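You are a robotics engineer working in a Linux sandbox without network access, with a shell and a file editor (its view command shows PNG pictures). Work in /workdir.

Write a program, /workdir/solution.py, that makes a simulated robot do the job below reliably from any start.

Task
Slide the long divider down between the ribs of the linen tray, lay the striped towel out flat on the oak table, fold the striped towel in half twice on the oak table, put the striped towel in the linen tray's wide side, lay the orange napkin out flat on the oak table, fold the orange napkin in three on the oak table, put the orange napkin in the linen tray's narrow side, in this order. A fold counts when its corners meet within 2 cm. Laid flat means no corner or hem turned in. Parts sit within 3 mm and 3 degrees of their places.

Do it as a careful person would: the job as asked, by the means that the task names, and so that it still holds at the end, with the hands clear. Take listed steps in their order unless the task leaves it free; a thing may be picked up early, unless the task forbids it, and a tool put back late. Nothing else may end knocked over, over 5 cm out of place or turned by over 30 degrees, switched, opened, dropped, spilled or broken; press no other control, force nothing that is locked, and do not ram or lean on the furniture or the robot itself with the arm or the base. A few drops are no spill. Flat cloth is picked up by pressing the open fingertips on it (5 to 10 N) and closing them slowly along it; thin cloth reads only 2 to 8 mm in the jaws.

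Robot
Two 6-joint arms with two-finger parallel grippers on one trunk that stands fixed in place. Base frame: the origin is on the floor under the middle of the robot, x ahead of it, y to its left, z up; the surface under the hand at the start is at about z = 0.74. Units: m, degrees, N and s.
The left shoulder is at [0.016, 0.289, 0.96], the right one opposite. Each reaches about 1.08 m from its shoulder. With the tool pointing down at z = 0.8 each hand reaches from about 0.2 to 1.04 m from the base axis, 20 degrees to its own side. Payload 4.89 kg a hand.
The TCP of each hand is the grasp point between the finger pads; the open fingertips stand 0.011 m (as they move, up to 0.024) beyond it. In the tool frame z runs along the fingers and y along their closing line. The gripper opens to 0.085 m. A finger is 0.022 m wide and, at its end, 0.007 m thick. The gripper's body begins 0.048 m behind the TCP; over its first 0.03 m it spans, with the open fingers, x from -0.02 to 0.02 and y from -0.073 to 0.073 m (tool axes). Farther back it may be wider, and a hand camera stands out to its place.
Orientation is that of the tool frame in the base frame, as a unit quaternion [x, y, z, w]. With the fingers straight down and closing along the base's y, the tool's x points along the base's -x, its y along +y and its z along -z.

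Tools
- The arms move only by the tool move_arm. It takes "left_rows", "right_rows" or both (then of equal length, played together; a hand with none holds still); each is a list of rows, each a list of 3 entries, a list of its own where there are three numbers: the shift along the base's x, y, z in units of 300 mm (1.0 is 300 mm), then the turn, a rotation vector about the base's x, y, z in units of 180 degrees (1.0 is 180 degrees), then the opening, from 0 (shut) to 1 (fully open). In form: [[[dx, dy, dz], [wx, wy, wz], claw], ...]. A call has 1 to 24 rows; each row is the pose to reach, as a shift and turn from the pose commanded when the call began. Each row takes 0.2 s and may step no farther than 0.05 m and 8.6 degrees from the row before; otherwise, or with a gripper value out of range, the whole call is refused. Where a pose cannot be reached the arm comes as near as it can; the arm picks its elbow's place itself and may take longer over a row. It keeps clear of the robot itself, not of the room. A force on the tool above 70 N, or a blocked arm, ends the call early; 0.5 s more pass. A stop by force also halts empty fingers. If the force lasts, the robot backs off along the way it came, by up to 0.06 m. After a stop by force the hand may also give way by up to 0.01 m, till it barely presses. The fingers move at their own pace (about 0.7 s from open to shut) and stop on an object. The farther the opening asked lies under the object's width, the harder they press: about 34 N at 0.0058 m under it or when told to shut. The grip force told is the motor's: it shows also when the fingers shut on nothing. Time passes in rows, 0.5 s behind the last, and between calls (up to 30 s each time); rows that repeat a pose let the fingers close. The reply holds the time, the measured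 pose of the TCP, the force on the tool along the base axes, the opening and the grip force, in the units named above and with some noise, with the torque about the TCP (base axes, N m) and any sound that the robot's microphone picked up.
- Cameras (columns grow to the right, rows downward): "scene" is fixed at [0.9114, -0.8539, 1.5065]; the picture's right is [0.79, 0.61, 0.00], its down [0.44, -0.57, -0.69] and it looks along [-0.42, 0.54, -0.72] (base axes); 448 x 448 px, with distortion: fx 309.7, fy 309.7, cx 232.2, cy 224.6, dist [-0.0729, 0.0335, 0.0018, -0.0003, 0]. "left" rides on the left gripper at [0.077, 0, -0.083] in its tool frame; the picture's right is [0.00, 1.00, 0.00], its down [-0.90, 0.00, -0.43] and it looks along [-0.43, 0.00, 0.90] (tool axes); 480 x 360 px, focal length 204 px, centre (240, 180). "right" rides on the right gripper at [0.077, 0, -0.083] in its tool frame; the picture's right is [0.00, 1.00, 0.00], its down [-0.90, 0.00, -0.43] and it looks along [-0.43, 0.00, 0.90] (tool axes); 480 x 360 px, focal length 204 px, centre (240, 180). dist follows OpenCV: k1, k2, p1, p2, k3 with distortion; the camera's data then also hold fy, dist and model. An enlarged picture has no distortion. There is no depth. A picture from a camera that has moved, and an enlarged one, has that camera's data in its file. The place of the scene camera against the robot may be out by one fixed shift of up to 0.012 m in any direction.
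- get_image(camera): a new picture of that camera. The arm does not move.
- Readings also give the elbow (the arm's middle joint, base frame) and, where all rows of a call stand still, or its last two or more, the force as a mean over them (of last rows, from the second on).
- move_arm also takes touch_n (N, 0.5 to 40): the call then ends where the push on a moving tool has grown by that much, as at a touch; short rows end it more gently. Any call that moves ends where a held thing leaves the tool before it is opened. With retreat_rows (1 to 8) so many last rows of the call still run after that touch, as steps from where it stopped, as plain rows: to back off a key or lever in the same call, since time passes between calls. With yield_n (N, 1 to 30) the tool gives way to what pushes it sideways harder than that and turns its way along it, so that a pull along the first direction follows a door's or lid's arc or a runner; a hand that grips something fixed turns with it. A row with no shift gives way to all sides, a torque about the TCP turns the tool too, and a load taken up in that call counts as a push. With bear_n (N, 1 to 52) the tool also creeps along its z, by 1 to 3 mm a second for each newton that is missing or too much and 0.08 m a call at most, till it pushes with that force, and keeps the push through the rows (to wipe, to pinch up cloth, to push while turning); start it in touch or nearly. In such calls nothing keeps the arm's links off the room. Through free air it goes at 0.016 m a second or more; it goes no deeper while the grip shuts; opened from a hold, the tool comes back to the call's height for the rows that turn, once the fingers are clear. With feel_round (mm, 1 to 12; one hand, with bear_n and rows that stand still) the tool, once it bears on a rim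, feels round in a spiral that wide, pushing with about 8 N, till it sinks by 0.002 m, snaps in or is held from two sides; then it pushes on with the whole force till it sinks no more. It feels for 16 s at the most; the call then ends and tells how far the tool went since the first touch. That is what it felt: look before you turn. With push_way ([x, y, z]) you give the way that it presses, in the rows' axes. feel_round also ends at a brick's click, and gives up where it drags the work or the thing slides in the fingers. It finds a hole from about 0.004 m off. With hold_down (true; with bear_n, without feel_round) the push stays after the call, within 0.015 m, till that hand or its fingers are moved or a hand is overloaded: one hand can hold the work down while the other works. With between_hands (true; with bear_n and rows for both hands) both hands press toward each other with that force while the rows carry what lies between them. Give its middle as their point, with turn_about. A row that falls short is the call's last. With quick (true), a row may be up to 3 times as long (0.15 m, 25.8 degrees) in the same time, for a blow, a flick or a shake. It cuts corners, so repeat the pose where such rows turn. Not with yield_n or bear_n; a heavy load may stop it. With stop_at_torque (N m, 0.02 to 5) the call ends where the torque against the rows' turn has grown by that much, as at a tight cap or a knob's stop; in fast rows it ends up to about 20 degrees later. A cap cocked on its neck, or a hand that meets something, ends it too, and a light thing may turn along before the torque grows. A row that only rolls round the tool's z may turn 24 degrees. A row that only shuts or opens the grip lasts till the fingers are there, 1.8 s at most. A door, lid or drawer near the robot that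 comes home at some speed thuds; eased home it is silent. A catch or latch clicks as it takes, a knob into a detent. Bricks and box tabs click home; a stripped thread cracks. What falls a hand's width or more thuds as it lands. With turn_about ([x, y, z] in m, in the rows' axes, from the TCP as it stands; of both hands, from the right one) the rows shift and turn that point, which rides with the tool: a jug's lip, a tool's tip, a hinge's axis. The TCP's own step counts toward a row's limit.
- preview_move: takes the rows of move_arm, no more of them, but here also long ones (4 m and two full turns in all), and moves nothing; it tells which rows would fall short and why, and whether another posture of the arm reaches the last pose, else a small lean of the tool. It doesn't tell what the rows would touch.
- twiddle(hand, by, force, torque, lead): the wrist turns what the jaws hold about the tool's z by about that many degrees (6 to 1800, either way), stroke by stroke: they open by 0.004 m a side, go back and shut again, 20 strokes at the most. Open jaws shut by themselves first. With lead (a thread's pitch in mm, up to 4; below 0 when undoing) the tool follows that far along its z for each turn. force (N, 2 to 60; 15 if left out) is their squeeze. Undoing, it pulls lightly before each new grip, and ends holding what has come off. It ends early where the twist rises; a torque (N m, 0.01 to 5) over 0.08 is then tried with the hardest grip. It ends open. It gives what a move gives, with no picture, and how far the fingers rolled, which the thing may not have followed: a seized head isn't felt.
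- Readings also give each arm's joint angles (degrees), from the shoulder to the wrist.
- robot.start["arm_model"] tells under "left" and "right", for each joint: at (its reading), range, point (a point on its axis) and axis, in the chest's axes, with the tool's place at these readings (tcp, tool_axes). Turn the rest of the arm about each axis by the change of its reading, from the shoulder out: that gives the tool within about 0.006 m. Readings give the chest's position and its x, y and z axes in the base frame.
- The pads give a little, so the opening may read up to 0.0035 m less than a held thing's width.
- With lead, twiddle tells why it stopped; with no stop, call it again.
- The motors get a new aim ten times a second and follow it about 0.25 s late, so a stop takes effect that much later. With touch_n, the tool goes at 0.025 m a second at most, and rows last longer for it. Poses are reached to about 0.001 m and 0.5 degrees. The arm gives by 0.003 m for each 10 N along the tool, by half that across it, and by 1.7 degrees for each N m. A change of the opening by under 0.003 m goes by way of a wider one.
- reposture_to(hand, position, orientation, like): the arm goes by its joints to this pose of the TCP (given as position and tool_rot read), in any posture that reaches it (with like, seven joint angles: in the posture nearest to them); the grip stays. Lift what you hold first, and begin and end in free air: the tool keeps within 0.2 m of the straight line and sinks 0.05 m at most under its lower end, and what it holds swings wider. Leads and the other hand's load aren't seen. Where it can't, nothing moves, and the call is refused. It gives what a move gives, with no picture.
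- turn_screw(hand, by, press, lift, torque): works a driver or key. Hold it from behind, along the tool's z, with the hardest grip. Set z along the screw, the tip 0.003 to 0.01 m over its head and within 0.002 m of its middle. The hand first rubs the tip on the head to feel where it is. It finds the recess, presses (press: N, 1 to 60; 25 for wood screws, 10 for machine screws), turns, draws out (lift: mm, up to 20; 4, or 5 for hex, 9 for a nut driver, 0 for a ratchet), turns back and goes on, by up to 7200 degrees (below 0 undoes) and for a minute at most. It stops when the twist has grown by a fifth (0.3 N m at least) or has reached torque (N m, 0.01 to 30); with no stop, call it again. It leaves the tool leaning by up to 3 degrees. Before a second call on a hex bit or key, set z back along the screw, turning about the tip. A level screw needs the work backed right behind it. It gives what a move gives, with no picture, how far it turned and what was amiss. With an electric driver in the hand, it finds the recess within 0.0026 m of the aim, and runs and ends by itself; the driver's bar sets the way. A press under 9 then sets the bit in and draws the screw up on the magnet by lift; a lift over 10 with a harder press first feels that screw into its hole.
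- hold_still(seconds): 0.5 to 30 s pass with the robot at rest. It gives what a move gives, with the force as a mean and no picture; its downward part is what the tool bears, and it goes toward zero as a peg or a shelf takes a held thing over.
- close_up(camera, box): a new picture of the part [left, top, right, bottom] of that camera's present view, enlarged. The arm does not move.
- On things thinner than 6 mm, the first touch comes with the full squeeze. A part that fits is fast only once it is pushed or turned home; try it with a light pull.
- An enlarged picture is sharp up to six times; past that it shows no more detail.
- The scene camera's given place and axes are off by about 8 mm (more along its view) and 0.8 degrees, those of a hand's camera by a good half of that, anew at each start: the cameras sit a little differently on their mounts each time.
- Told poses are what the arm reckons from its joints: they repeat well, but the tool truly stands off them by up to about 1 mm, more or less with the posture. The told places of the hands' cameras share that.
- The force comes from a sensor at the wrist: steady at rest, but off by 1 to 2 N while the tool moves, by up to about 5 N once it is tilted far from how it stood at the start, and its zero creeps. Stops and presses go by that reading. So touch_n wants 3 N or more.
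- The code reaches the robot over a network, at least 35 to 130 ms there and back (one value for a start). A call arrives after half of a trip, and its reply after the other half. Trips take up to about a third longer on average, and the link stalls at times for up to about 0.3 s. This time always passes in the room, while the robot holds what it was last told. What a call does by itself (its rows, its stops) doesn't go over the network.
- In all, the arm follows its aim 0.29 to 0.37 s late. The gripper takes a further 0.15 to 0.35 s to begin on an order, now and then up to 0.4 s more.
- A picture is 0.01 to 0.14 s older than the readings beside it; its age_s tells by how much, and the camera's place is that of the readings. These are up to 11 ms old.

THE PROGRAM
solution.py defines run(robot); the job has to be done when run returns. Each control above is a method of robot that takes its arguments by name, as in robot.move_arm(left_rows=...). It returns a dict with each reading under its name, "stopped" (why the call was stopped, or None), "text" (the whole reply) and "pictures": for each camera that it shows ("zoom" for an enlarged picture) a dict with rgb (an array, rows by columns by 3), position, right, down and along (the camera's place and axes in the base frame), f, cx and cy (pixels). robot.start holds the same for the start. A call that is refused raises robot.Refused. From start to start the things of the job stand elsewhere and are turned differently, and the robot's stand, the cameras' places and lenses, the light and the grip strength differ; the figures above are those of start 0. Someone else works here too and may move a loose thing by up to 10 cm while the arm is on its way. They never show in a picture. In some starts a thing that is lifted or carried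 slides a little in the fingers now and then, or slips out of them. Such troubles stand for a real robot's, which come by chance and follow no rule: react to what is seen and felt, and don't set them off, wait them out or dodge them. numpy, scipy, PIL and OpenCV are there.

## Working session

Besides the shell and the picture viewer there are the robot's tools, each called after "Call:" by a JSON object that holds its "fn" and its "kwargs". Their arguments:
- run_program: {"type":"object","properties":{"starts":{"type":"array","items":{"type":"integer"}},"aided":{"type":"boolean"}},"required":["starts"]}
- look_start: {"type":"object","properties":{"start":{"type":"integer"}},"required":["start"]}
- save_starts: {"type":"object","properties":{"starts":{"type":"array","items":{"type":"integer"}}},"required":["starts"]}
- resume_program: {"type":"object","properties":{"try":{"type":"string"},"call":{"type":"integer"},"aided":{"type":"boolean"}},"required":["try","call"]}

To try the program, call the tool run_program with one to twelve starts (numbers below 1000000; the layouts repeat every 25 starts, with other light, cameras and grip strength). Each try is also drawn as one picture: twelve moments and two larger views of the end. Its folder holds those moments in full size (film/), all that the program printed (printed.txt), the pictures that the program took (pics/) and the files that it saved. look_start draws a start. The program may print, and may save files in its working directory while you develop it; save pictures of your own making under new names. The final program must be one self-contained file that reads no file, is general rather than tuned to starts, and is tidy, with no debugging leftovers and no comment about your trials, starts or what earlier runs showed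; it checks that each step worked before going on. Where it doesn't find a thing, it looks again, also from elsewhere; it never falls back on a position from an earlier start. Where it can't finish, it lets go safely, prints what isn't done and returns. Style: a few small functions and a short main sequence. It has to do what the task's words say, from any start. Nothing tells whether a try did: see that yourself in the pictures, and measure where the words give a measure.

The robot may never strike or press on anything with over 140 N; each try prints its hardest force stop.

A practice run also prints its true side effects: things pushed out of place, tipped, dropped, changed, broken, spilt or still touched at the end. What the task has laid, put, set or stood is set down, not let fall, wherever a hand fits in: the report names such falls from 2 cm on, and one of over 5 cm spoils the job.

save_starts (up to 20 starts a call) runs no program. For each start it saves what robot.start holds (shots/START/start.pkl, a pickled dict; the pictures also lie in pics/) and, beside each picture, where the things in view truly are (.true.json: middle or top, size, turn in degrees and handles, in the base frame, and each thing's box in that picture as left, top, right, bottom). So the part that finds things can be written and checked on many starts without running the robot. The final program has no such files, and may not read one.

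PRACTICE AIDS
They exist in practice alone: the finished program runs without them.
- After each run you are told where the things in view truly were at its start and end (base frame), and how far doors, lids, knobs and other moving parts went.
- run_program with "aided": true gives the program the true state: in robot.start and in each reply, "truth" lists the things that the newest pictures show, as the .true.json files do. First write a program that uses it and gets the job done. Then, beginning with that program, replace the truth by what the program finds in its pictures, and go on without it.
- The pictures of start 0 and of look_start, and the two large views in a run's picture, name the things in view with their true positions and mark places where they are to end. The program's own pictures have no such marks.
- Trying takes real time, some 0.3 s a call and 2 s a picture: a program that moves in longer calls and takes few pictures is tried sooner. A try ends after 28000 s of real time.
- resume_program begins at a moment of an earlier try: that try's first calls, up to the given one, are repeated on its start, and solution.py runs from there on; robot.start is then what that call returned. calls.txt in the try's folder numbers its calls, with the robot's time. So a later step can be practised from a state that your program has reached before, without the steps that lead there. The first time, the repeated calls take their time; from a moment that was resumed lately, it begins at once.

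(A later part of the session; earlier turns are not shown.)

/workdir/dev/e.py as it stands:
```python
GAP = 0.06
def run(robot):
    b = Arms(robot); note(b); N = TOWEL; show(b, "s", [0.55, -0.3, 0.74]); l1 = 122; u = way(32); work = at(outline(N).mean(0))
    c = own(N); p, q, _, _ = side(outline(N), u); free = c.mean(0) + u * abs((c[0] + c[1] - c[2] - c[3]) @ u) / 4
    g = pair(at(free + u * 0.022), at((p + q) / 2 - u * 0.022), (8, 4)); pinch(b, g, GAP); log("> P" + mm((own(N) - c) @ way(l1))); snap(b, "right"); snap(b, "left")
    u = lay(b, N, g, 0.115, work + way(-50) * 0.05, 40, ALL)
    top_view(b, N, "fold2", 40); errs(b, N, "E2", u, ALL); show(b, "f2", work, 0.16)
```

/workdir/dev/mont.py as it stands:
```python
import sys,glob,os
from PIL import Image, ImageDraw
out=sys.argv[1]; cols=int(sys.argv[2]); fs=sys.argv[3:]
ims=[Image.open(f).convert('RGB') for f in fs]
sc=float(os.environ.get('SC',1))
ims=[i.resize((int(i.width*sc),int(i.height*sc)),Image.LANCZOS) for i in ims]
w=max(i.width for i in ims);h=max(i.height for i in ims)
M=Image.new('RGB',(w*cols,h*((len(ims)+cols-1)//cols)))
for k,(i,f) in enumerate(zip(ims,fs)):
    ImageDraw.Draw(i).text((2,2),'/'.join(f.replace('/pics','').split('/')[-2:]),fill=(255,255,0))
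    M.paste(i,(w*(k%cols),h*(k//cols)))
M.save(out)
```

View /tmp/m.png

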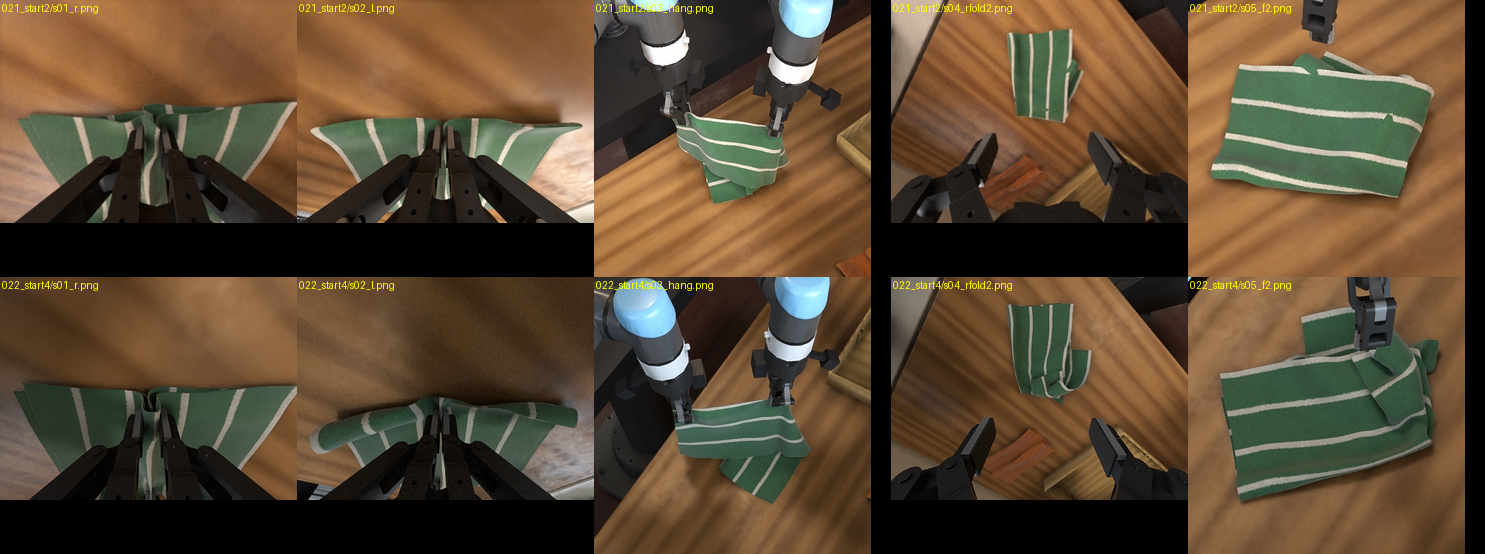

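```bash
cd /workdir; ls; ls dev; cat dev/b.sh; cat dev/m1.py; cat dev/c1.py
```

```text
dev
pics
runs
shots
solution.py
start0
at.sh
b.sh
base.py
c1.py
cloth1.py
cloth2.py
cloth3.py
dbg.py
e.py
e1.py
e10.py
e11.py
e12.py
e13.py
e2.py
e20.py
e3.py
e4.py
e5.py
e6.py
e7.py
e8.py
e9.py
m1.py
mont.py
sum.py
#!/bin/bash
cd /workdir; cat dev/m1.py dev/dbg.py dev/c1.py dev/e.py > solution.py; for a in "$@"; do echo "$a" >> solution.py; done; python3 -c "import solution"
import numpy as np
import cv2
from scipy.spatial.transform import Rotation as Rot

X, Y, UP = np.eye(3)
HANDS = ("left", "right")
SHOULDER = {"left": np.array([0.06, 0.42, 0.96]), "right": np.array([0.06, -0.42, 0.96])}
TABLE = 0.74
TIP = 0.024
OPEN = 0.085
WRIST = 0.266

def unit(v): return np.asarray(v, float) / np.linalg.norm(v)
def heading(v): return np.degrees(np.arctan2(v[1], v[0]))
def at(p, z=0.0): return np.array([p[0], p[1], TABLE + z])
def flat(v): return unit([v[0], v[1], 0])
def turn(axis, a): return Rot.from_rotvec(axis * np.radians(a))
def way(a): return turn(UP, a).apply(X)
def tool(yaw=0.0, pitch=0.0): return turn(UP, yaw) * turn(Y, 180 - pitch)

class Arms:
    def __init__(s, robot):
        s.robot, s.last, s.aim = robot, robot.start, {}
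        for h in HANDS: s.settle(h, 0.0 if s.last[h + "_gripper_force"] > 5 else min(s.width(h), OPEN))
    def settle(s, h, gap):
        r = Rot.from_quat(s.last[h + "_tool_rot"])
        s.aim[h] = (np.array(s.last[h + "_position"]) + r.apply(UP * TIP), r, gap)
    def width(s, h): return s.last[h + "_gripper_width"]
    def force(s, h): return np.array(s.last[h + "_contact_force"])
    def path(s, ways, step, rows):
        now, path = {h: s.aim[h] for h in ways[0]}, []
        for w in ways:
            goal = {h: [b if a is None else a for a, b in zip((*w[h], None, None), now[h])] for h in now}
            spin = {h: (goal[h][1] * now[h][1].inv()).as_rotvec() for h in now}
            n = max(max(np.linalg.norm(goal[h][0] - now[h][0]) / step, np.linalg.norm(spin[h]) / 0.14, rows) for h in now)
            for t in np.linspace(0, 1, int(np.ceil(n)) + 1)[1:]:
                path.append({h: (p + t * (goal[h][0] - p), Rot.from_rotvec(t * spin[h]) * r, g + t * (goal[h][2] - g)) for h, (p, r, g) in now.items()})
            now = path[-1]
        return path
    def row(s, h, pose):
        (p0, r0, _), (p, r, gap) = s.aim[h], pose
        shift = p - p0 - (r.apply(UP) - r0.apply(UP)) * TIP
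        return [(shift / 0.3).tolist(), ((r * r0.inv()).as_rotvec() / np.pi).tolist(), float(np.clip(gap / OPEN, 0, 1))]
    def go(s, *ways, step=0.045, rows=1, hold=0, **kw):
        path = s.path(ways, step, rows); path += path[-1:] * hold
        while path:
            part = path[:24]
            s.last = s.robot.move_arm(**{h + "_rows": [s.row(h, w[h]) for w in part] for h in part[0]}, **kw)
            stop = s.last["stopped"] or ("short" if "out of reach" in s.last["text"] else None)
            note(s)
            if not stop:
                s.aim.update(part[-1]); path = path[24:]
                continue
            for h in part[0]: s.settle(h, s.aim[h][2])
            if "left the tool" not in s.last["text"]: return stop
            k = min(range(len(part)), key=lambda k: sum(np.linalg.norm(part[k][h][0] - s.aim[h][0]) for h in part[0]) - 1e-4 * k)
            path = s.path(path[min(k + 1, len(path) - 1):], 0.045, 1)
    def shift(s, hands, d, gap=None, **kw):
        return s.go({h: (s.aim[h][0] + d, None, gap) for h in hands}, **kw)

def stretch(h, p, r):
    w = p - r.apply(UP * WRIST) - SHOULDER[h]
    return np.hypot(np.sqrt(max(w[:2] @ w[:2] - 0.134 ** 2, 0)) - 0.1, w[2])
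def leaned(h, p, r):
    axis = np.cross(UP, flat(p - SHOULDER[h]))
    for a in sorted(range(-40, 41, 2), key=abs):
        q = turn(axis, a) * r
        if stretch(h, p, q) < 0.79 and np.linalg.norm((p - q.apply(UP * WRIST) - SHOULDER[h])[:2]) > 0.335: return q
    return r
def loose(g): return {h: (p, leaned(h, p, r)) for h, (p, r) in g.items()}
def pair(p, q, lean=(4, 4)):
    if (p - q) @ way(62) < 0: p, q = q, p
    return loose({"left": (p, tool(heading(q - p), lean[0])), "right": (q, tool(heading(p - q), lean[1]))})
def touching(p, r, gap):
    x, y, z = np.abs(r.as_matrix()[2])
    return p + UP * (0.011 * x + (gap / 2 + 0.007) * y - 0.0125 * (gap / OPEN) ** 3.5 * z)
def above(g, z, gap):
    return {h: (touching(p, r, gap) + UP * z, r, gap) for h, (p, r) in g.items()}
def press(b, g, gap, force=9.0, high=0.07):
    b.go(above(g, high, gap), above(g, 0.025, gap))
    zero = {h: b.force(h)[2] for h in g}
    b.go(*(above(g, z, gap) for z in (0.007, 0.004, 0.002, 0.001, 0.0, -0.001)))
    for k in range(5):
        lack = {h: force - b.force(h)[2] + zero[h] for h in g}
        if max(map(abs, lack.values())) < 0.2 * force: break
        b.go({h: (b.aim[h][0] - UP * 0.0003 * lack[h],) for h in g}, step=0.001)
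    return k
def side(c, u):
    i = max(range(4), key=lambda i: flat((c[i] + c[i - 1]) - (c[i - 2] + c[i - 3])) @ u)
    return c[i], c[i - 1], c[i - 3], c[i - 2]
def inset(c, u, s, e, **kw):
    p, q, P, Q = side(c, u); v = flat(p - q)
    return pair(at(p + flat(P - p) * s - v * e), at(q + flat(Q - q) * s + v * e), **kw)
def slide(b, g, goal, gap, **kw):
    b.go({h: (b.aim[h][0] + touching(p, r, gap) - touching(*g[h], gap), r) for h, (p, r) in goal.items()}, step=0.035, **kw); log("> F" + "/".join(str(round(b.force(h)[2])) for h in g))
def drag(b, g, *goals, gap=0.0, **kw):
    press(b, g, gap, 11)
    for goal in goals:
        slide(b, g, goal, gap, **kw); g = goal
    b.shift(g, UP * 0.09)
def one(h, p, yaw): return loose({h: (at(p), tool(yaw))})
def pinch(b, g, gap, force=9, pace=0.005):
    press(b, g, gap, force)
    gaps = np.linspace(gap, 0, int(gap / pace) + 1)
    b.go(*({h: (b.aim[h][0] + UP * (0.0125 * ((gap / OPEN) ** 3.5 - (was / OPEN) ** 3.5)) + g[h][1].apply(X) * 0.0003 * (k % 2 - 0.5), None, to) for h in g} for k, (was, to) in enumerate(zip(gaps, gaps[1:]))))
    log("> f" + "/".join(str(round(b.force(h)[2])) for h in g), grips(b, g))
    b.shift(g, UP * 0.005, 0.0, hold=1)
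def frame(g):
    mid = np.mean([p for p, r in g.values()], 0); line0 = heading(g["left"][0] - g["right"][0])
    def pose(c, z, line=line0):
        T = turn(UP, line - line0)
        return loose({h: (at(c + T.apply(p - mid), z), T * r) for h, (p, r) in g.items()})
    return mid, line0, pose
def release(b, g, gap=0.03, shift=0):
    b.shift(g, 0, gap)
    b.go({h: (b.aim[h][0] + UP * 0.03 + shift,) for h in g}, {h: (b.aim[h][0] + UP * 0.11 + shift,) for h in g}, step=0.03)
def errs(b, N, tag, u, pairs):
    c = own(N); v = np.cross(UP, u) if u[2] == 0 else flat(b.aim["left"][0] - b.aim["right"][0])
    log(">", tag + mm(np.array([((c[i] - c[j]) @ u, (c[i] - c[j]) @ v) for i, j in pairs]).ravel()))
ONE, ALL = ((3, 0), (2, 1)), ((3, 0), (1, 0), (2, 0))
def lay(b, N, g, free, end, line, pairs):
    mid, line0, pose = frame(g); u = way(line - 90); p = end - u * (free + 0.07)
    b.go(pose(mid, 0.012), pose(mid, free * 0.6), pose(mid, free + 0.02), pose((mid + p) / 2, free + 0.04, (line + line0) / 2), pose(p, free + 0.035, line), step=0.03, hold=5)
    show(b, "hang", at(p, 0.11)); log(">", grips(b, g)); errs(b, N, "H", UP, pairs); log("hangz", own(N)[:, 2] - TABLE)
    b.go(pose(p + u * 0.01, free + 0.02, line), pose(p + u * 0.09, free - 0.02, line), pose(end - u * 0.04, 0.035, line), pose(end, 0.008, line), step=0.02)
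    release(b, g, shift=u * 0.02)
    return u
def into(b, N, g, free, goal, yaw):
    mid, line0, pose = frame(g); span = np.linalg.norm(g["left"][0] - g["right"][0]); u = way(yaw - 90); v = way(yaw)
    def there(d, z, c=goal, v=v, lean=(8, 16)): return pair(at(c + u * d + v * span / 2, z), at(c + u * d - v * span / 2, z), lean)
    b.go(pose(mid, 0.012), pose(mid, free * 0.6), pose(mid, free + 0.08), step=0.03); d = -0.1 if free > 0.1 else 0
    b.go(*(there(d * t, free + 0.08, mid + (goal - mid) * t, way(line0 + (yaw - line0) * t), (8, 6 + 10 * t)) for t in np.linspace(0, 1, 7)[1:]), step=0.03); log(">", grips(b, g)); show(b, "carry", at(goal, 0.11))
    return there, u
def tray_view(b, N, goal):
    r = tool(0, -5)
    b.go({"left": (at(goal, 0.34) + r.apply([-0.077, 0, 0.107]), r, OPEN), "right": (at([0.45, -0.25], 0.24), tool(30))}); snap(b, "left", "tray"); report(b, N, "tray")
```

```bash
cd /workdir; cat dev/dbg.py; cat dev/e.py; echo ------; cat dev/e20.py; cat dev/sum.py; cat dev/at.sh
```

```text
import pickle, time
np.set_printoptions(precision=4, suppress=True, linewidth=200)
TOWEL, NAPKIN = "striped towel", "orange napkin"
KNOWN = {}; COUNT = [0]
def log(*a):
    with open("log.txt", "a") as f: print(*a, file=f)
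def mm(v): return str(np.round(np.asarray(v) * 1000).astype(int).tolist()).replace(" ", "")
def note(b):
    KNOWN.update({x["name"]: x for x in (b.last.get("truth") or [])})
    extra = [l for l in b.last["text"].split("\n") if not l.startswith(("left_", "right_", "chest", "time", "left joints", "right joints", "hardest")) and "stops so far" not in l]
    if extra: log("   !", b.last["time"], " | ".join(extra)[:200])
def own(N): return np.array(KNOWN[N]["own_corners"])
def outline(N): return np.array(KNOWN[N]["corners"])
def grips(b, hs): return " ".join("%s%.1f/%d" % (h[0], b.width(h) * 1000, b.last[h + "_gripper_force"]) for h in hs)
def keep(tag, p, rep=None):
    cv2.imwrite(f"s{COUNT[0]:02d}_{tag}.png", p["rgb"][..., ::-1])
    if rep: pickle.dump(dict(pic=p, truth=rep.get("truth")), open(f"s{COUNT[0]:02d}_{tag}.pkl", "wb"))
    COUNT[0] += 1
def snap(b, h, tag=""):
    rep = b.robot.get_image(camera=h); keep(h[0] + tag, rep["pictures"][h], rep)
    KNOWN.update({x["name"]: x for x in (rep.get("truth") or [])})
def show(b, tag, c, rad=0.27):
    if not hasattr(b, "scene"): b.scene = b.robot.get_image(camera="scene")["pictures"]["scene"]
    p = b.scene; d = np.array(c) - p["position"]; z = d @ p["along"]
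    u, v, r = p["cx"] + p["f"] * (d @ p["right"]) / z, p["cy"] + p["f"] * (d @ p["down"]) / z, p["f"] * rad / z
    rep = b.robot.close_up(camera="scene", box=[int(np.clip(x, 0, 448)) for x in (u - r, v - 0.75 * r, u + r, v + 0.75 * r)])
    keep(tag, rep["pictures"]["zoom"], rep); KNOWN.update({x["name"]: x for x in (rep.get("truth") or [])})
def report(b, N, tag):
    t = KNOWN[N]; c = own(N)
    log("##", tag, "t", b.last["time"], "open", t["lies_open"], "top", t["top_z"], "sides", mm(np.linalg.norm(c - np.roll(c, 1, 0), axis=1)), "own", mm(c), "outline", mm(outline(N)[:, :2]))
    return t["lies_open"]
def top_view(b, N, tag, line=90):
    c = outline(N).mean(0); v = way(line); l = c + way(max(line, 70)) * 0.4; l[0] = max(l[0], 0.4); r = tool(line, -5)
    b.go({"left": (at(l, 0.21), tool(line - 180, 10)), "right": (at(np.maximum(c - v * 0.04, [0.40, -9, 0]), 0.36) + r.apply([-0.077, 0, 0.107]), r, OPEN)})
    snap(b, "right", tag)
    return report(b, N, tag)
GAP = 0.06
def run(robot):
    b = Arms(robot); note(b); N = TOWEL; show(b, "s", [0.55, -0.3, 0.74]); l1 = 122; u = way(32); work = at(outline(N).mean(0))
    c = own(N); p, q, _, _ = side(outline(N), u); free = c.mean(0) + u * abs((c[0] + c[1] - c[2] - c[3]) @ u) / 4
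    g = pair(at(free + u * 0.022), at((p + q) / 2 - u * 0.022), (8, 4)); pinch(b, g, GAP); log("> P" + mm((own(N) - c) @ way(l1))); snap(b, "right"); snap(b, "left")
    u = lay(b, N, g, 0.115, work + way(-50) * 0.05, 40, ALL)
    top_view(b, N, "fold2", 40); errs(b, N, "E2", u, ALL); show(b, "f2", work, 0.16)
------
KEYS = [0.657, 0.619, 0.73, 0.593, 0.633, 0.653, 0.746, 0.591, 0.662, 0.704, 0.712, 0.663]
def variant(k): return dict(k=k, nap=int(k in (1, 3, 9, 10, 11)), gap=[0.075, 0.06][k // 2 % 2], d=[0.03, 0.04][k % 2], arc=[0.035, 0.055][k // 2 % 2], two=int(k in (1, 10)))
def pull(b, N, far):
    g = inset(outline(N), X, 0.014, 0.03); span = np.linalg.norm(g["left"][0] - g["right"][0]); m = at([far - 0.014, own(N)[:, 1].mean()])
    drag(b, g, pair(m + Y * span / 2, m - Y * span / 2))
def comb(b, N, edge, s):
    p, q, P, Q = side(outline(N), -X); a = heading(p - q) % 180 - 90; y = (p + q)[1] / 2
    b.go({"right": (at([0.6, -0.55], 0.25), tool(90))})
    drag(b, one("left", (p + q) / 2 + way(a) * s, a), one("left", [edge + 0.004, y], 0), one("left", [edge + 0.03, y], 0), gap=0.08, hold=2)
    show(b, "over", at([edge, y])); report(b, N, "over"); b.go({"left": (at([0.45, y + 0.15], 0.12), tool(-90))})
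def towel(b, V, tab, t):
    N = TOWEL; p, q, P, Q = side(outline(N), X); a = heading(P - Q) % 180 - 90; edge = tab[0] - 0.39
    b.go({"right": (at((P + Q) / 2, 0.15), tool(a))})
    drag(b, one("right", (P + Q) / 2 + way(a) * 0.022, a), one("right", [0.42, tab[1] - 0.42], 0), gap=0.08); show(b, "towed", [0.5, tab[1] - 0.42, 0.74])
    comb(b, N, edge, 0.055); pull(b, N, max(0.71, edge + 0.475))
    if top_view(b, N, "flat") < 0.96: return
    c = own(N); p, q = at(c[0] + c[3]) / 2, at(c[1] + c[2]) / 2; v = flat(p - q); errs(b, N, "S", np.cross(v, UP), ONE)
    g = pair(at(p - v * 0.022), at(q + v * 0.022)); pinch(b, g, 0.04); log("> P" + mm((own(N) - c)[[0, 3, 1, 2], 0]))
    l1 = 122; work = at([max(0.48, edge + 0.2), tab[1] - 0.34])
    u = lay(b, N, g, 0.2, work + way(l1 - 90) * 0.1, l1, ONE)
    top_view(b, N, "fold1", l1); errs(b, N, "E1", u, ONE)
    c = own(N); p, q, _, _ = side(outline(N), u); free = c.mean(0) + u * abs((c[0] + c[1] - c[2] - c[3]) @ u) / 4
    g = pair(at(free + u * 0.022), at((p + q) / 2 - u * 0.022), (8, 4)); pinch(b, g, V["gap"], 9, (0.06, 0.045)[V["gap"] < 0.07:]); log("> P" + mm((own(N) - c) @ way(l1)))
    u = lay(b, N, g, 0.11, work + way(-50) * 0.05, 40, ALL)
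    top_view(b, N, "fold2", 40); errs(b, N, "E2", u, ALL)
    g = inset(outline(N), u, V["d"] - 0.0225, 0.025, lean=(8, 4)); pinch(b, g, 0.045, 6); snap(b, "right", "crease"); snap(b, "left", "crease")
    w = t["linen tray's wide side"]; yaw = w["yaw"] + 90; goal = at(w["top"]) - way(yaw) * 0.02
    there, u = into(b, N, g, 0.125, goal, yaw); errs(b, N, "H", UP, ALL)
    b.go(there(-0.12, 0.18), there(-0.11, 0.15), there(-0.04, 0.12), there(0.04, 0.04), there(0.055, 0.018), step=0.02)
    release(b, g, 0.025); tray_view(b, N, goal); errs(b, N, "E3", u, ALL)
def napkin(b, V, tab, t):
    N = NAPKIN; L = 0.265; edge = tab[0] - 0.39
    c = own(N); a = heading(c[2] - c[3]) + 90; x = max(0.42, edge + 0.1)
    b.go({"left": (at([0.45, tab[1] + 0.15], 0.25), tool(-90)), "right": (at(c.mean(0) - X * 0.1, 0.15), tool(a))})
    drag(b, one("right", outline(N).mean(0) - way(a) * 0.015, a), one("right", [x, tab[1] - 0.22], 0), gap=0.08); top_view(b, N, "towed")
    pull(b, N, x + 0.2); top_view(b, N, "pulled"); c = own(N)
    if np.linalg.norm(c - np.roll(c, 1, 0), axis=1).min() < 0.255:
        comb(b, N, edge, 0.045); pull(b, N, max(0.6, edge + 0.3))
        if top_view(b, N, "flat") < 0.96: return
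    p, q, P, Q = side(own(N), X); v = flat(p - q); u = flat(p + q - P - Q)
    g = pair(at(P + (p - P) / 3 - v * 0.02), at(Q + (q - Q) / 3 + v * 0.02)); pinch(b, g, 0.04); mid, _, pose = frame(g); R = L / 3 - 0.02
    b.go(pose(mid, 0.012), pose(mid + u * R * 0.4, V["arc"] * 0.8), pose(mid + u * R, V["arc"]), pose(mid + u * R * 1.6, V["arc"] * 0.8), pose(mid + u * 2 * R, 0.01), step=0.015); log(">", grips(b, g))
    release(b, g, shift=u * 0.02); top_view(b, N, "z")
    def off(tag): log(">", tag + mm(np.linalg.norm(own(N)[:, None, :2] - outline(N)[None, :, :2], axis=2).min(1)))
    off("Ez"); w = t["linen tray's narrow side"]; yaw = w["yaw"] + 90; goal = at(w["top"])
    p, q, P, Q = side(outline(N), Y); p, q = at((p + q) / 2), at((P + Q) / 2); v = flat(p - q)
    if V["two"]:
        g = pair(p - v * 0.025, q + v * 0.025); pinch(b, g, 0.06, 9, (0.045,)); snap(b, "right", "ends"); snap(b, "left", "ends")
        there, u = into(b, N, g, 0.04, goal, yaw); b.go(there(0, 0.05), there(0, 0.017), step=0.02); gap = 0.066
    else:
        r, r2, d = tool(heading(v) - 90), tool(yaw - 90), way(yaw)
        b.go({"right": (at([0.45, -0.55], 0.26), tool(90))})
        g = {"left": (p - v * 0.048, r)}; pinch(b, g, 0.07, 9, (0.058, 0.045)); snap(b, "left", "end")
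        b.go({"left": (at(p - v * 0.08, 0.12), r)}, {"left": (at(p - v * 0.1, 0.27), r)}, {"left": (at(goal - d * 0.16, 0.27), r2)}, step=0.03, hold=4); show(b, "carry", at(goal, 0.13)); log(">", grips(b, g))
        b.go(*({"left": (at(goal + d * s, 0.005 + z), r2)} for s, z in ((-0.16, 0.2), (-0.1, 0.17), (0.04, 0.03), (0.08, 0.012))), step=0.02); gap = 0.075
    release(b, g, gap); tray_view(b, N, goal); off("E3")
def run(robot):
    b = Arms(robot); note(b); t = dict(KNOWN)
    V = variant(KEYS.index(t["linen tray"]["centre"][0])); log(V)
    (napkin if V["nap"] else towel)(b, V, np.array(t["oak table"]["top"]), t)
import sys,glob,re
for d in sorted(glob.glob(f'runs/{sys.argv[1]}_*'),key=lambda d:int(d.split('start')[1])):
    out=[]
    for l in open(d+'/log.txt'):
        if l.startswith('{'): out.append(re.sub(r"['{} ]","",l.strip()))
        elif l.startswith('## EXC'): out.append(l.strip())
        elif l.startswith('##'): w=l.split(); out.append(f'{w[1]}:{w[5]}')
        elif l.startswith('>'): out.append(l[1:].strip().replace('|','\n'))
        elif l.startswith('   !'): out.append('!'+('LEANT' if 'leant' in l else 'reach' if 'out of reach' in l else 'left' if 'held thing' in l else 'force' if 'force' in l else l[5:60]))
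    print(d.split('_')[1][5:],' '.join(out))
#!/bin/bash
# usage: at.sh RUN TAG -> call number of the move before that report
t=$(grep "## $2 " runs/$1/log.txt | head -1 | awk '{print $4}'); grep " $t s move_arm" runs/$1/calls.txt | tail -1
```

View /workdir/start0/pics/000_scene.png

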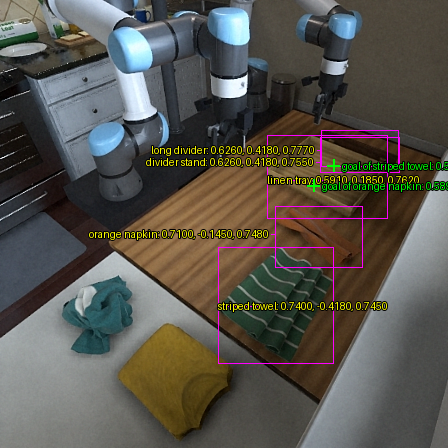

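```bash
cd /workdir; ls runs | tr '\n' ' '; python3 dev/sum.py 020; ls runs/020_start2; cat shots/0/pics/000_scene.true.json | python3 -c "
import json,sys
d=json.load(sys.stdin)
for t in (d if isinstance(d,list) else d.get('things',d)):
    print(str(t)[:700])
"
```

```text
002_start1 004_start0 005_start0 006_start0 007_start0 007_start22 007_start4 007_start9 008_start0 008_start18 008_start19 008_start5 009_start0 009_start1 009_start10 009_start11 009_start12 009_start16 009_start2 009_start3 009_start5 009_start6 009_start7 009_start8 010_start0 010_start1 010_start12 010_start18 010_start19 010_start2 010_start23 010_start5 010_start9 011_start1 011_start11 011_start12 011_start14 011_start15 011_start2 011_start23 011_start3 011_start4 011_start5 011_start6 011_start9 012_start1 012_start11 012_start12 012_start14 012_start15 012_start2 012_start23 012_start3 012_start4 012_start5 012_start6 012_start9 013_start2 014_start0 014_start1 014_start11 014_start12 014_start14 014_start2 014_start23 014_start3 014_start4 014_start5 014_start6 014_start9 015_start0 015_start1 015_start11 015_start12 015_start14 015_start2 015_start23 015_start3 015_start4 015_start5 015_start6 015_start9 016_start0 016_start1 016_start11 016_start12 016_start14 016_start2 016_start23 016_start3 016_start4 016_start5 016_start6 016_start9 017_start11 018_start11 019_start2 020_start0 020_start12 020_start14 020_start2 020_start23 020_start4 020_start5 020_start9 021_start2 022_start4 0 k:7,nap:0,gap:0.06,d:0.04,arc:0.055,two:0 F8 !left !reach F10 F10 !left over:0.68 F8/9 flat:0.89
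2 k:8,nap:0,gap:0.075,d:0.03,arc:0.035,two:0 F9 !left F9 F9 !left over:0.81 F10/8 flat:1.0 S[449,-18,447,-11] f9/22 P[23,-21,21,-17] l3.0/2 r2.3/19 H[1,-13,-4,-11] fold1:0.53 E1[8,-13,2,-10] f9/10 f10/10 !force f2/7 P[-27,29,25,-17] l45.2/0 r45.2/0 H[-4,8,-2,-37,-4,-37] fold2:0.45 E2[5,8,239,-56,255,-56] f12/3 !left !reach l1.5/20 r0.0/15 H[-6,-4,47,127,14,148] !reach tray:0.37 E3[-7,-7,-173,138,-164,139]
4 k:6,nap:0,gap:0.06,d:0.03,arc:0.055,two:0 F10 !left F9 F10 !left over:0.66 F8/8 flat:1.0 S[446,-12,447,-8] f12/17 P[23,-22,21,-19] l2.8/5 r2.4/34 H[1,-11,0,-11] fold1:0.53 E1[6,-11,9,-12] f9/10 !force f5/3 P[-26,31,26,-22] l44.4/0 r45.2/0 H[-5,6,-4,-36,-5,-28] fold2:0.45 E2[5,3,237,-52,256,-45] f0/11 !left !reach l0.0/25 r0.0/28 H[-3,6,-3,146,-3,168] !reach tray:0.47 E3[2,6,221,124,234,144]
5 k:1,nap:1,gap:0.075,d:0.04,arc:0.035,two:1 F9 !left towed:0.49 F11/3 pulled:0.84 F9 F10 !left over:0.84 !force !force !force F2/3 flat:0.99 f6/10 l1.5/33 r2.1/34 z:0.39 Ez[0,46,0,0] f11/12 f16/17 l6.0/17 r8.4/27 tray:0.28 E3[0,29,0,26]
9 k:10,nap:1,gap:0.06,d:0.03,arc:0.055,two:1 F8 !left towed:0.44 F14/11 pulled:0.74 F10 F8 !left over:0.75 F10/15 flat:1.0 f3/22 l1.7/44 r1.9/7 z:0.42 Ez[0,0,14,0] f12/9 f17/16 !reach l4.8/28 r3.1/17 !reach tray:0.31 E3[0,33,41,20]
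12 k:11,nap:1,gap:0.06,d:0.04,arc:0.055,two:0 F9 !left towed:0.49 F9/16 pulled:0.84 F9 F8 !left over:0.81 F11/12 flat:0.99 f8/5 l2.4/4 r1.2/19 z:0.43 Ez[0,0,0,0] f7 f8 f13 l4.0/6 tray:0.33 E3[27,8,45,18]
14 k:9,nap:1,gap:0.075,d:0.04,arc:0.035,two:0 F10 !left towed:0.52 F10/9 pulled:0.84 F9 F9 !left over:0.81 F10/12 flat:1.0 f8/3 l1.5/23 r1.5/23 z:0.44 Ez[0,0,0,0] f9 f10 f15 l2.7/24 tray:0.3 E3[0,0,47,82]
23 k:4,nap:0,gap:0.075,d:0.03,arc:0.035,two:0 F8 !left !reach F10 F8 !reach !reach over:0.83 F8/10 flat:0.96 S[436,-54,398,-48] f14/6 P[20,-16,11,-14] l2.7/2 r2.4/21 H[0,-57,56,-55] fold1:0.57 E1[8,-55,54,-54] f11/10 f12/10 f16/61 P[-27,33,26,-26] l3.6/21 r4.5/5 H[29,9,53,-27,0,26] fold2:0.31 E2[39,22,72,-21,8,43] f12/9 !reach l3.6/21 r3.3/21 H[-12,94,66,-25,-31,113] !reach tray:0.21 E3[-8,97,2,-21,21,119]
calls.txt
film
film.png
log.txt
pics
printed.txt
s00_towed.pkl
s00_towed.png
s01_over.pkl
s01_over.png
s02_rflat.pkl
s02_rflat.png
s03_hang.pkl
s03_hang.png
s04_rfold1.pkl
s04_rfold1.png
s05_hang.pkl
s05_hang.png
s06_rfold2.pkl
s06_rfold2.png
s07_rcrease.pkl
s07_rcrease.png
s08_lcrease.pkl
s08_lcrease.png
s09_carry.pkl
s09_carry.png
s10_ltray.pkl
s10_ltray.png
solution.py
{'name': 'linen tray', 'centre': [0.591, 0.185, 0.762], 'size': [0.35, 0.36, 0.045], 'yaw': -92.0, 'tilt': 0, 'foot_top_z': [0.74, 0.785], 'box': [267, 135, 387, 218]}
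{'name': 'long divider', 'centre': [0.626, 0.418, 0.777], 'size': [0.344, 0.008, 0.05], 'yaw': 0.0, 'tilt': 0, 'foot_top_z': [0.752, 0.802], 'box': [321, 130, 398, 166]}
{'name': 'striped towel', 'centre': [0.74, -0.418, 0.745], 'corners': [[0.644, -0.277, 0.741], [0.63, -0.559, 0.758], [0.855, -0.56, 0.741], [0.835, -0.274, 0.741]], 'top_z': 0.767, 'own_corners': [[0.664, -0.275, 0.741], [0.654, -0.558, 0.741], [0.855, -0.56, 0.741], [0.835, -0.274, 0.741]], 'lies_open': 0.48, 'box': [218, 247, 333, 363]}
{'name': 'oak table', 'top': [0.58, 0.02, 0.74], 'size': [1.2, 0.78], 'yaw': -90.0}
{'name': "linen tray's wide side", 'top': [0.593, 0.256, 0.745], 'size': [0.194, 0.344], 'yaw': -92.0}
{'name': 'orange napkin', 'centre': [0.71, -0.145, 0.748], 'corners': [[0.569, -0.175, 0.741], [0.812, -0.228, 0.741], [0.861, -0.111, 0.741], [0.604, -0.048, 0.741]], 'top_z': 0.773, 'own_corners': [[0.571, -0.144, 0.742], [0.812, -0.228, 0.741], [0.861, -0.111, 0.741], [0.604, -0.048, 0.741]], 'lies_open': 0.45, 'box': [275, 206, 362, 267]}
{'name': "linen tray's narrow side", 'top': [0.589, 0.084, 0.745], 'size': [0.134, 0.344], 'yaw': -92.0}
{'name': 'divider stand', 'centre': [0.626, 0.418, 0.755], 'size': [0.36, 0.07, 0.03], 'yaw': 0.0, 'tilt': 0, 'foot_top_z': [0.74, 0.77], 'box': [320, 137, 399, 172]}
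```

```bash
cd /workdir; for r in 019 021 022; do python3 dev/sum.py $r; done; grep "## flat" runs/020_start2/log.txt runs/020_start4/log.txt runs/020_start9/log.txt runs/020_start14/log.txt| cut -c1-200; ls runs/021_start2; SC=1 python3 dev/mont.py /tmp/a.png 3 runs/021_start2/s0[0-5]*.png
```

```text
2 F [7, 11] quick:0.92 F [9, 2] e1:0.93 !force F [10, 0] e2:0.83 F [8, 10] flat:1.0
2 f13/3 l4.2/19 r14.1/18 P[-21,26,22,-22] l4.2/19 r14.1/18 H[-26,88,8,21,-26,101] fold2:0.31 E2[-39,98,32,8,50,89]
4 !force f3/2 l3.2/2 r14.0/23 P[-22,26,24,-22] l2.0/34 r14.0/22 H[-21,84,16,-1,-21,165] fold2:0.33 E2[-56,104,28,-4,114,164]
runs/020_start2/log.txt:## flat t 43.8 open 1.0 top 0.744 sides [449,295,447,288] own [[265,-32,744],[266,-327,741],[713,-338,741],[714,-50,741]] outline [[265,-32],[266,-327],[713,-338],[714,-50]]
runs/020_start4/log.txt:## flat t 44.3 open 1.0 top 0.75 sides [446,290,447,286] own [[368,-186,746],[367,-476,741],[814,-485,741],[814,-199,741]] outline [[368,-186],[367,-476],[814,-485],[814,-199]]
runs/020_start9/log.txt:## flat t 67.6 open 1.0 top 0.746 sides [276,268,278,268] own [[324,137,741],[322,-131,741],[600,-140,741],[600,128,741]] outline [[324,137],[322,-131],[600,-140],[600,128]]
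runs/020_start14/log.txt:## flat t 64.2 open 1.0 top 0.742 sides [275,270,279,269] own [[325,54,741],[321,-216,741],[600,-226,741],[600,43,741]] outline [[325,54],[321,-216],[600,-226],[600,43]]
calls.txt
film
film.png
log.txt
pics
printed.txt
s00_s.pkl
s00_s.png
s01_r.pkl
s01_r.png
s02_l.pkl
s02_l.png
s03_hang.pkl
s03_hang.png
s04_rfold2.pkl
s04_rfold2.png
s05_f2.pkl
s05_f2.png
solution.py
```

View /tmp/a.png

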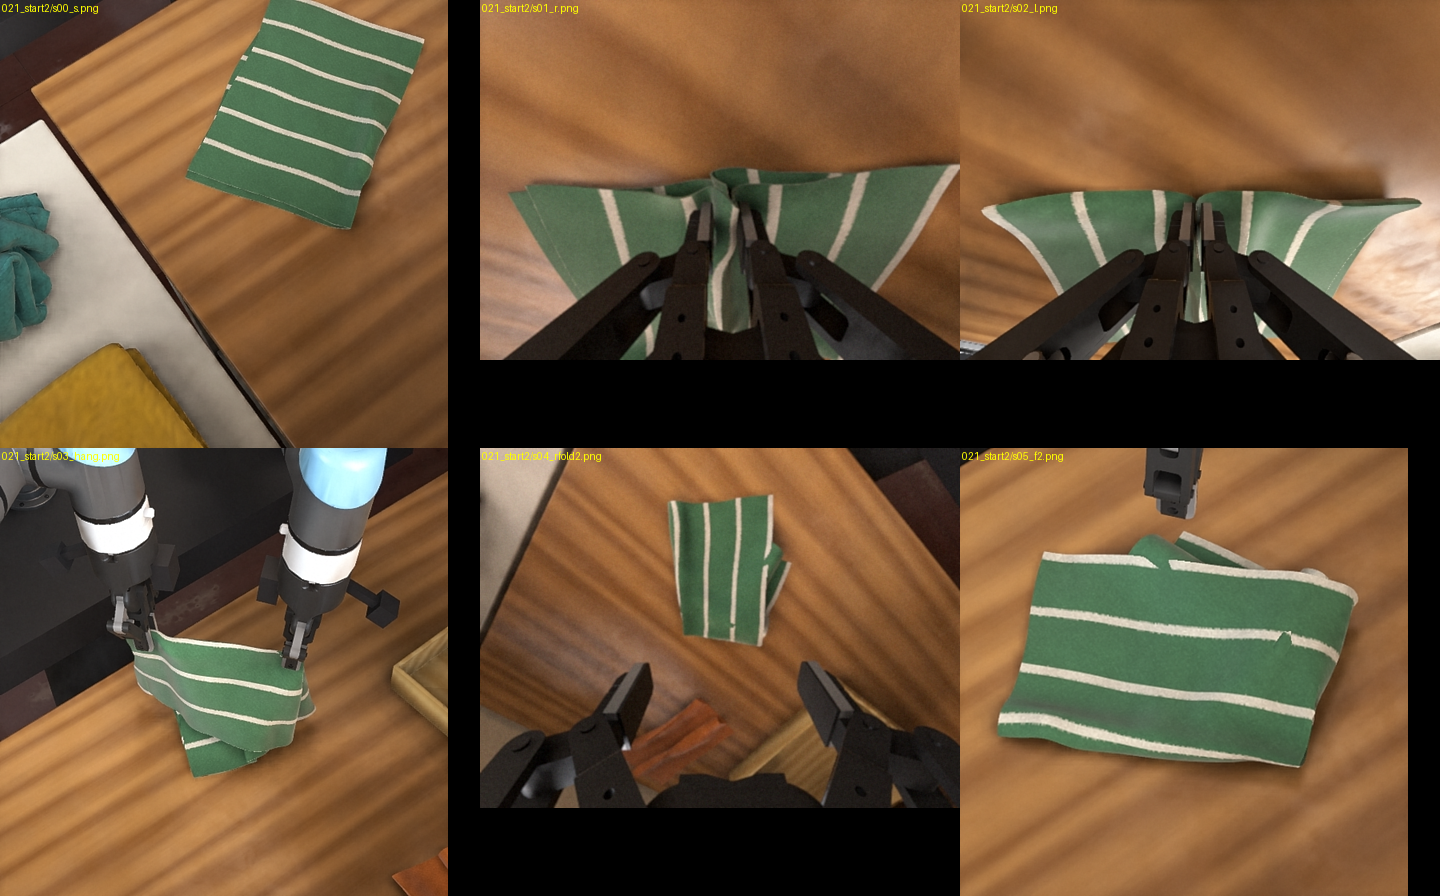

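```bash
cd /workdir; python3 -c "
import cv2,numpy as np
o=[]
for f in ['runs/021_start2/s01_r.png','runs/022_start4/s01_r.png','runs/021_start2/s02_l.png']:
    a=cv2.imread(f)[150:350,160:320]; a=cv2.resize(a,None,fx=3,fy=3,interpolation=cv2.INTER_CUBIC); o.append((255*(a/255.)**0.7).astype('uint8'))
cv2.imwrite('/tmp/a.png',np.hstack(o))"
```

```text
(no output)
```

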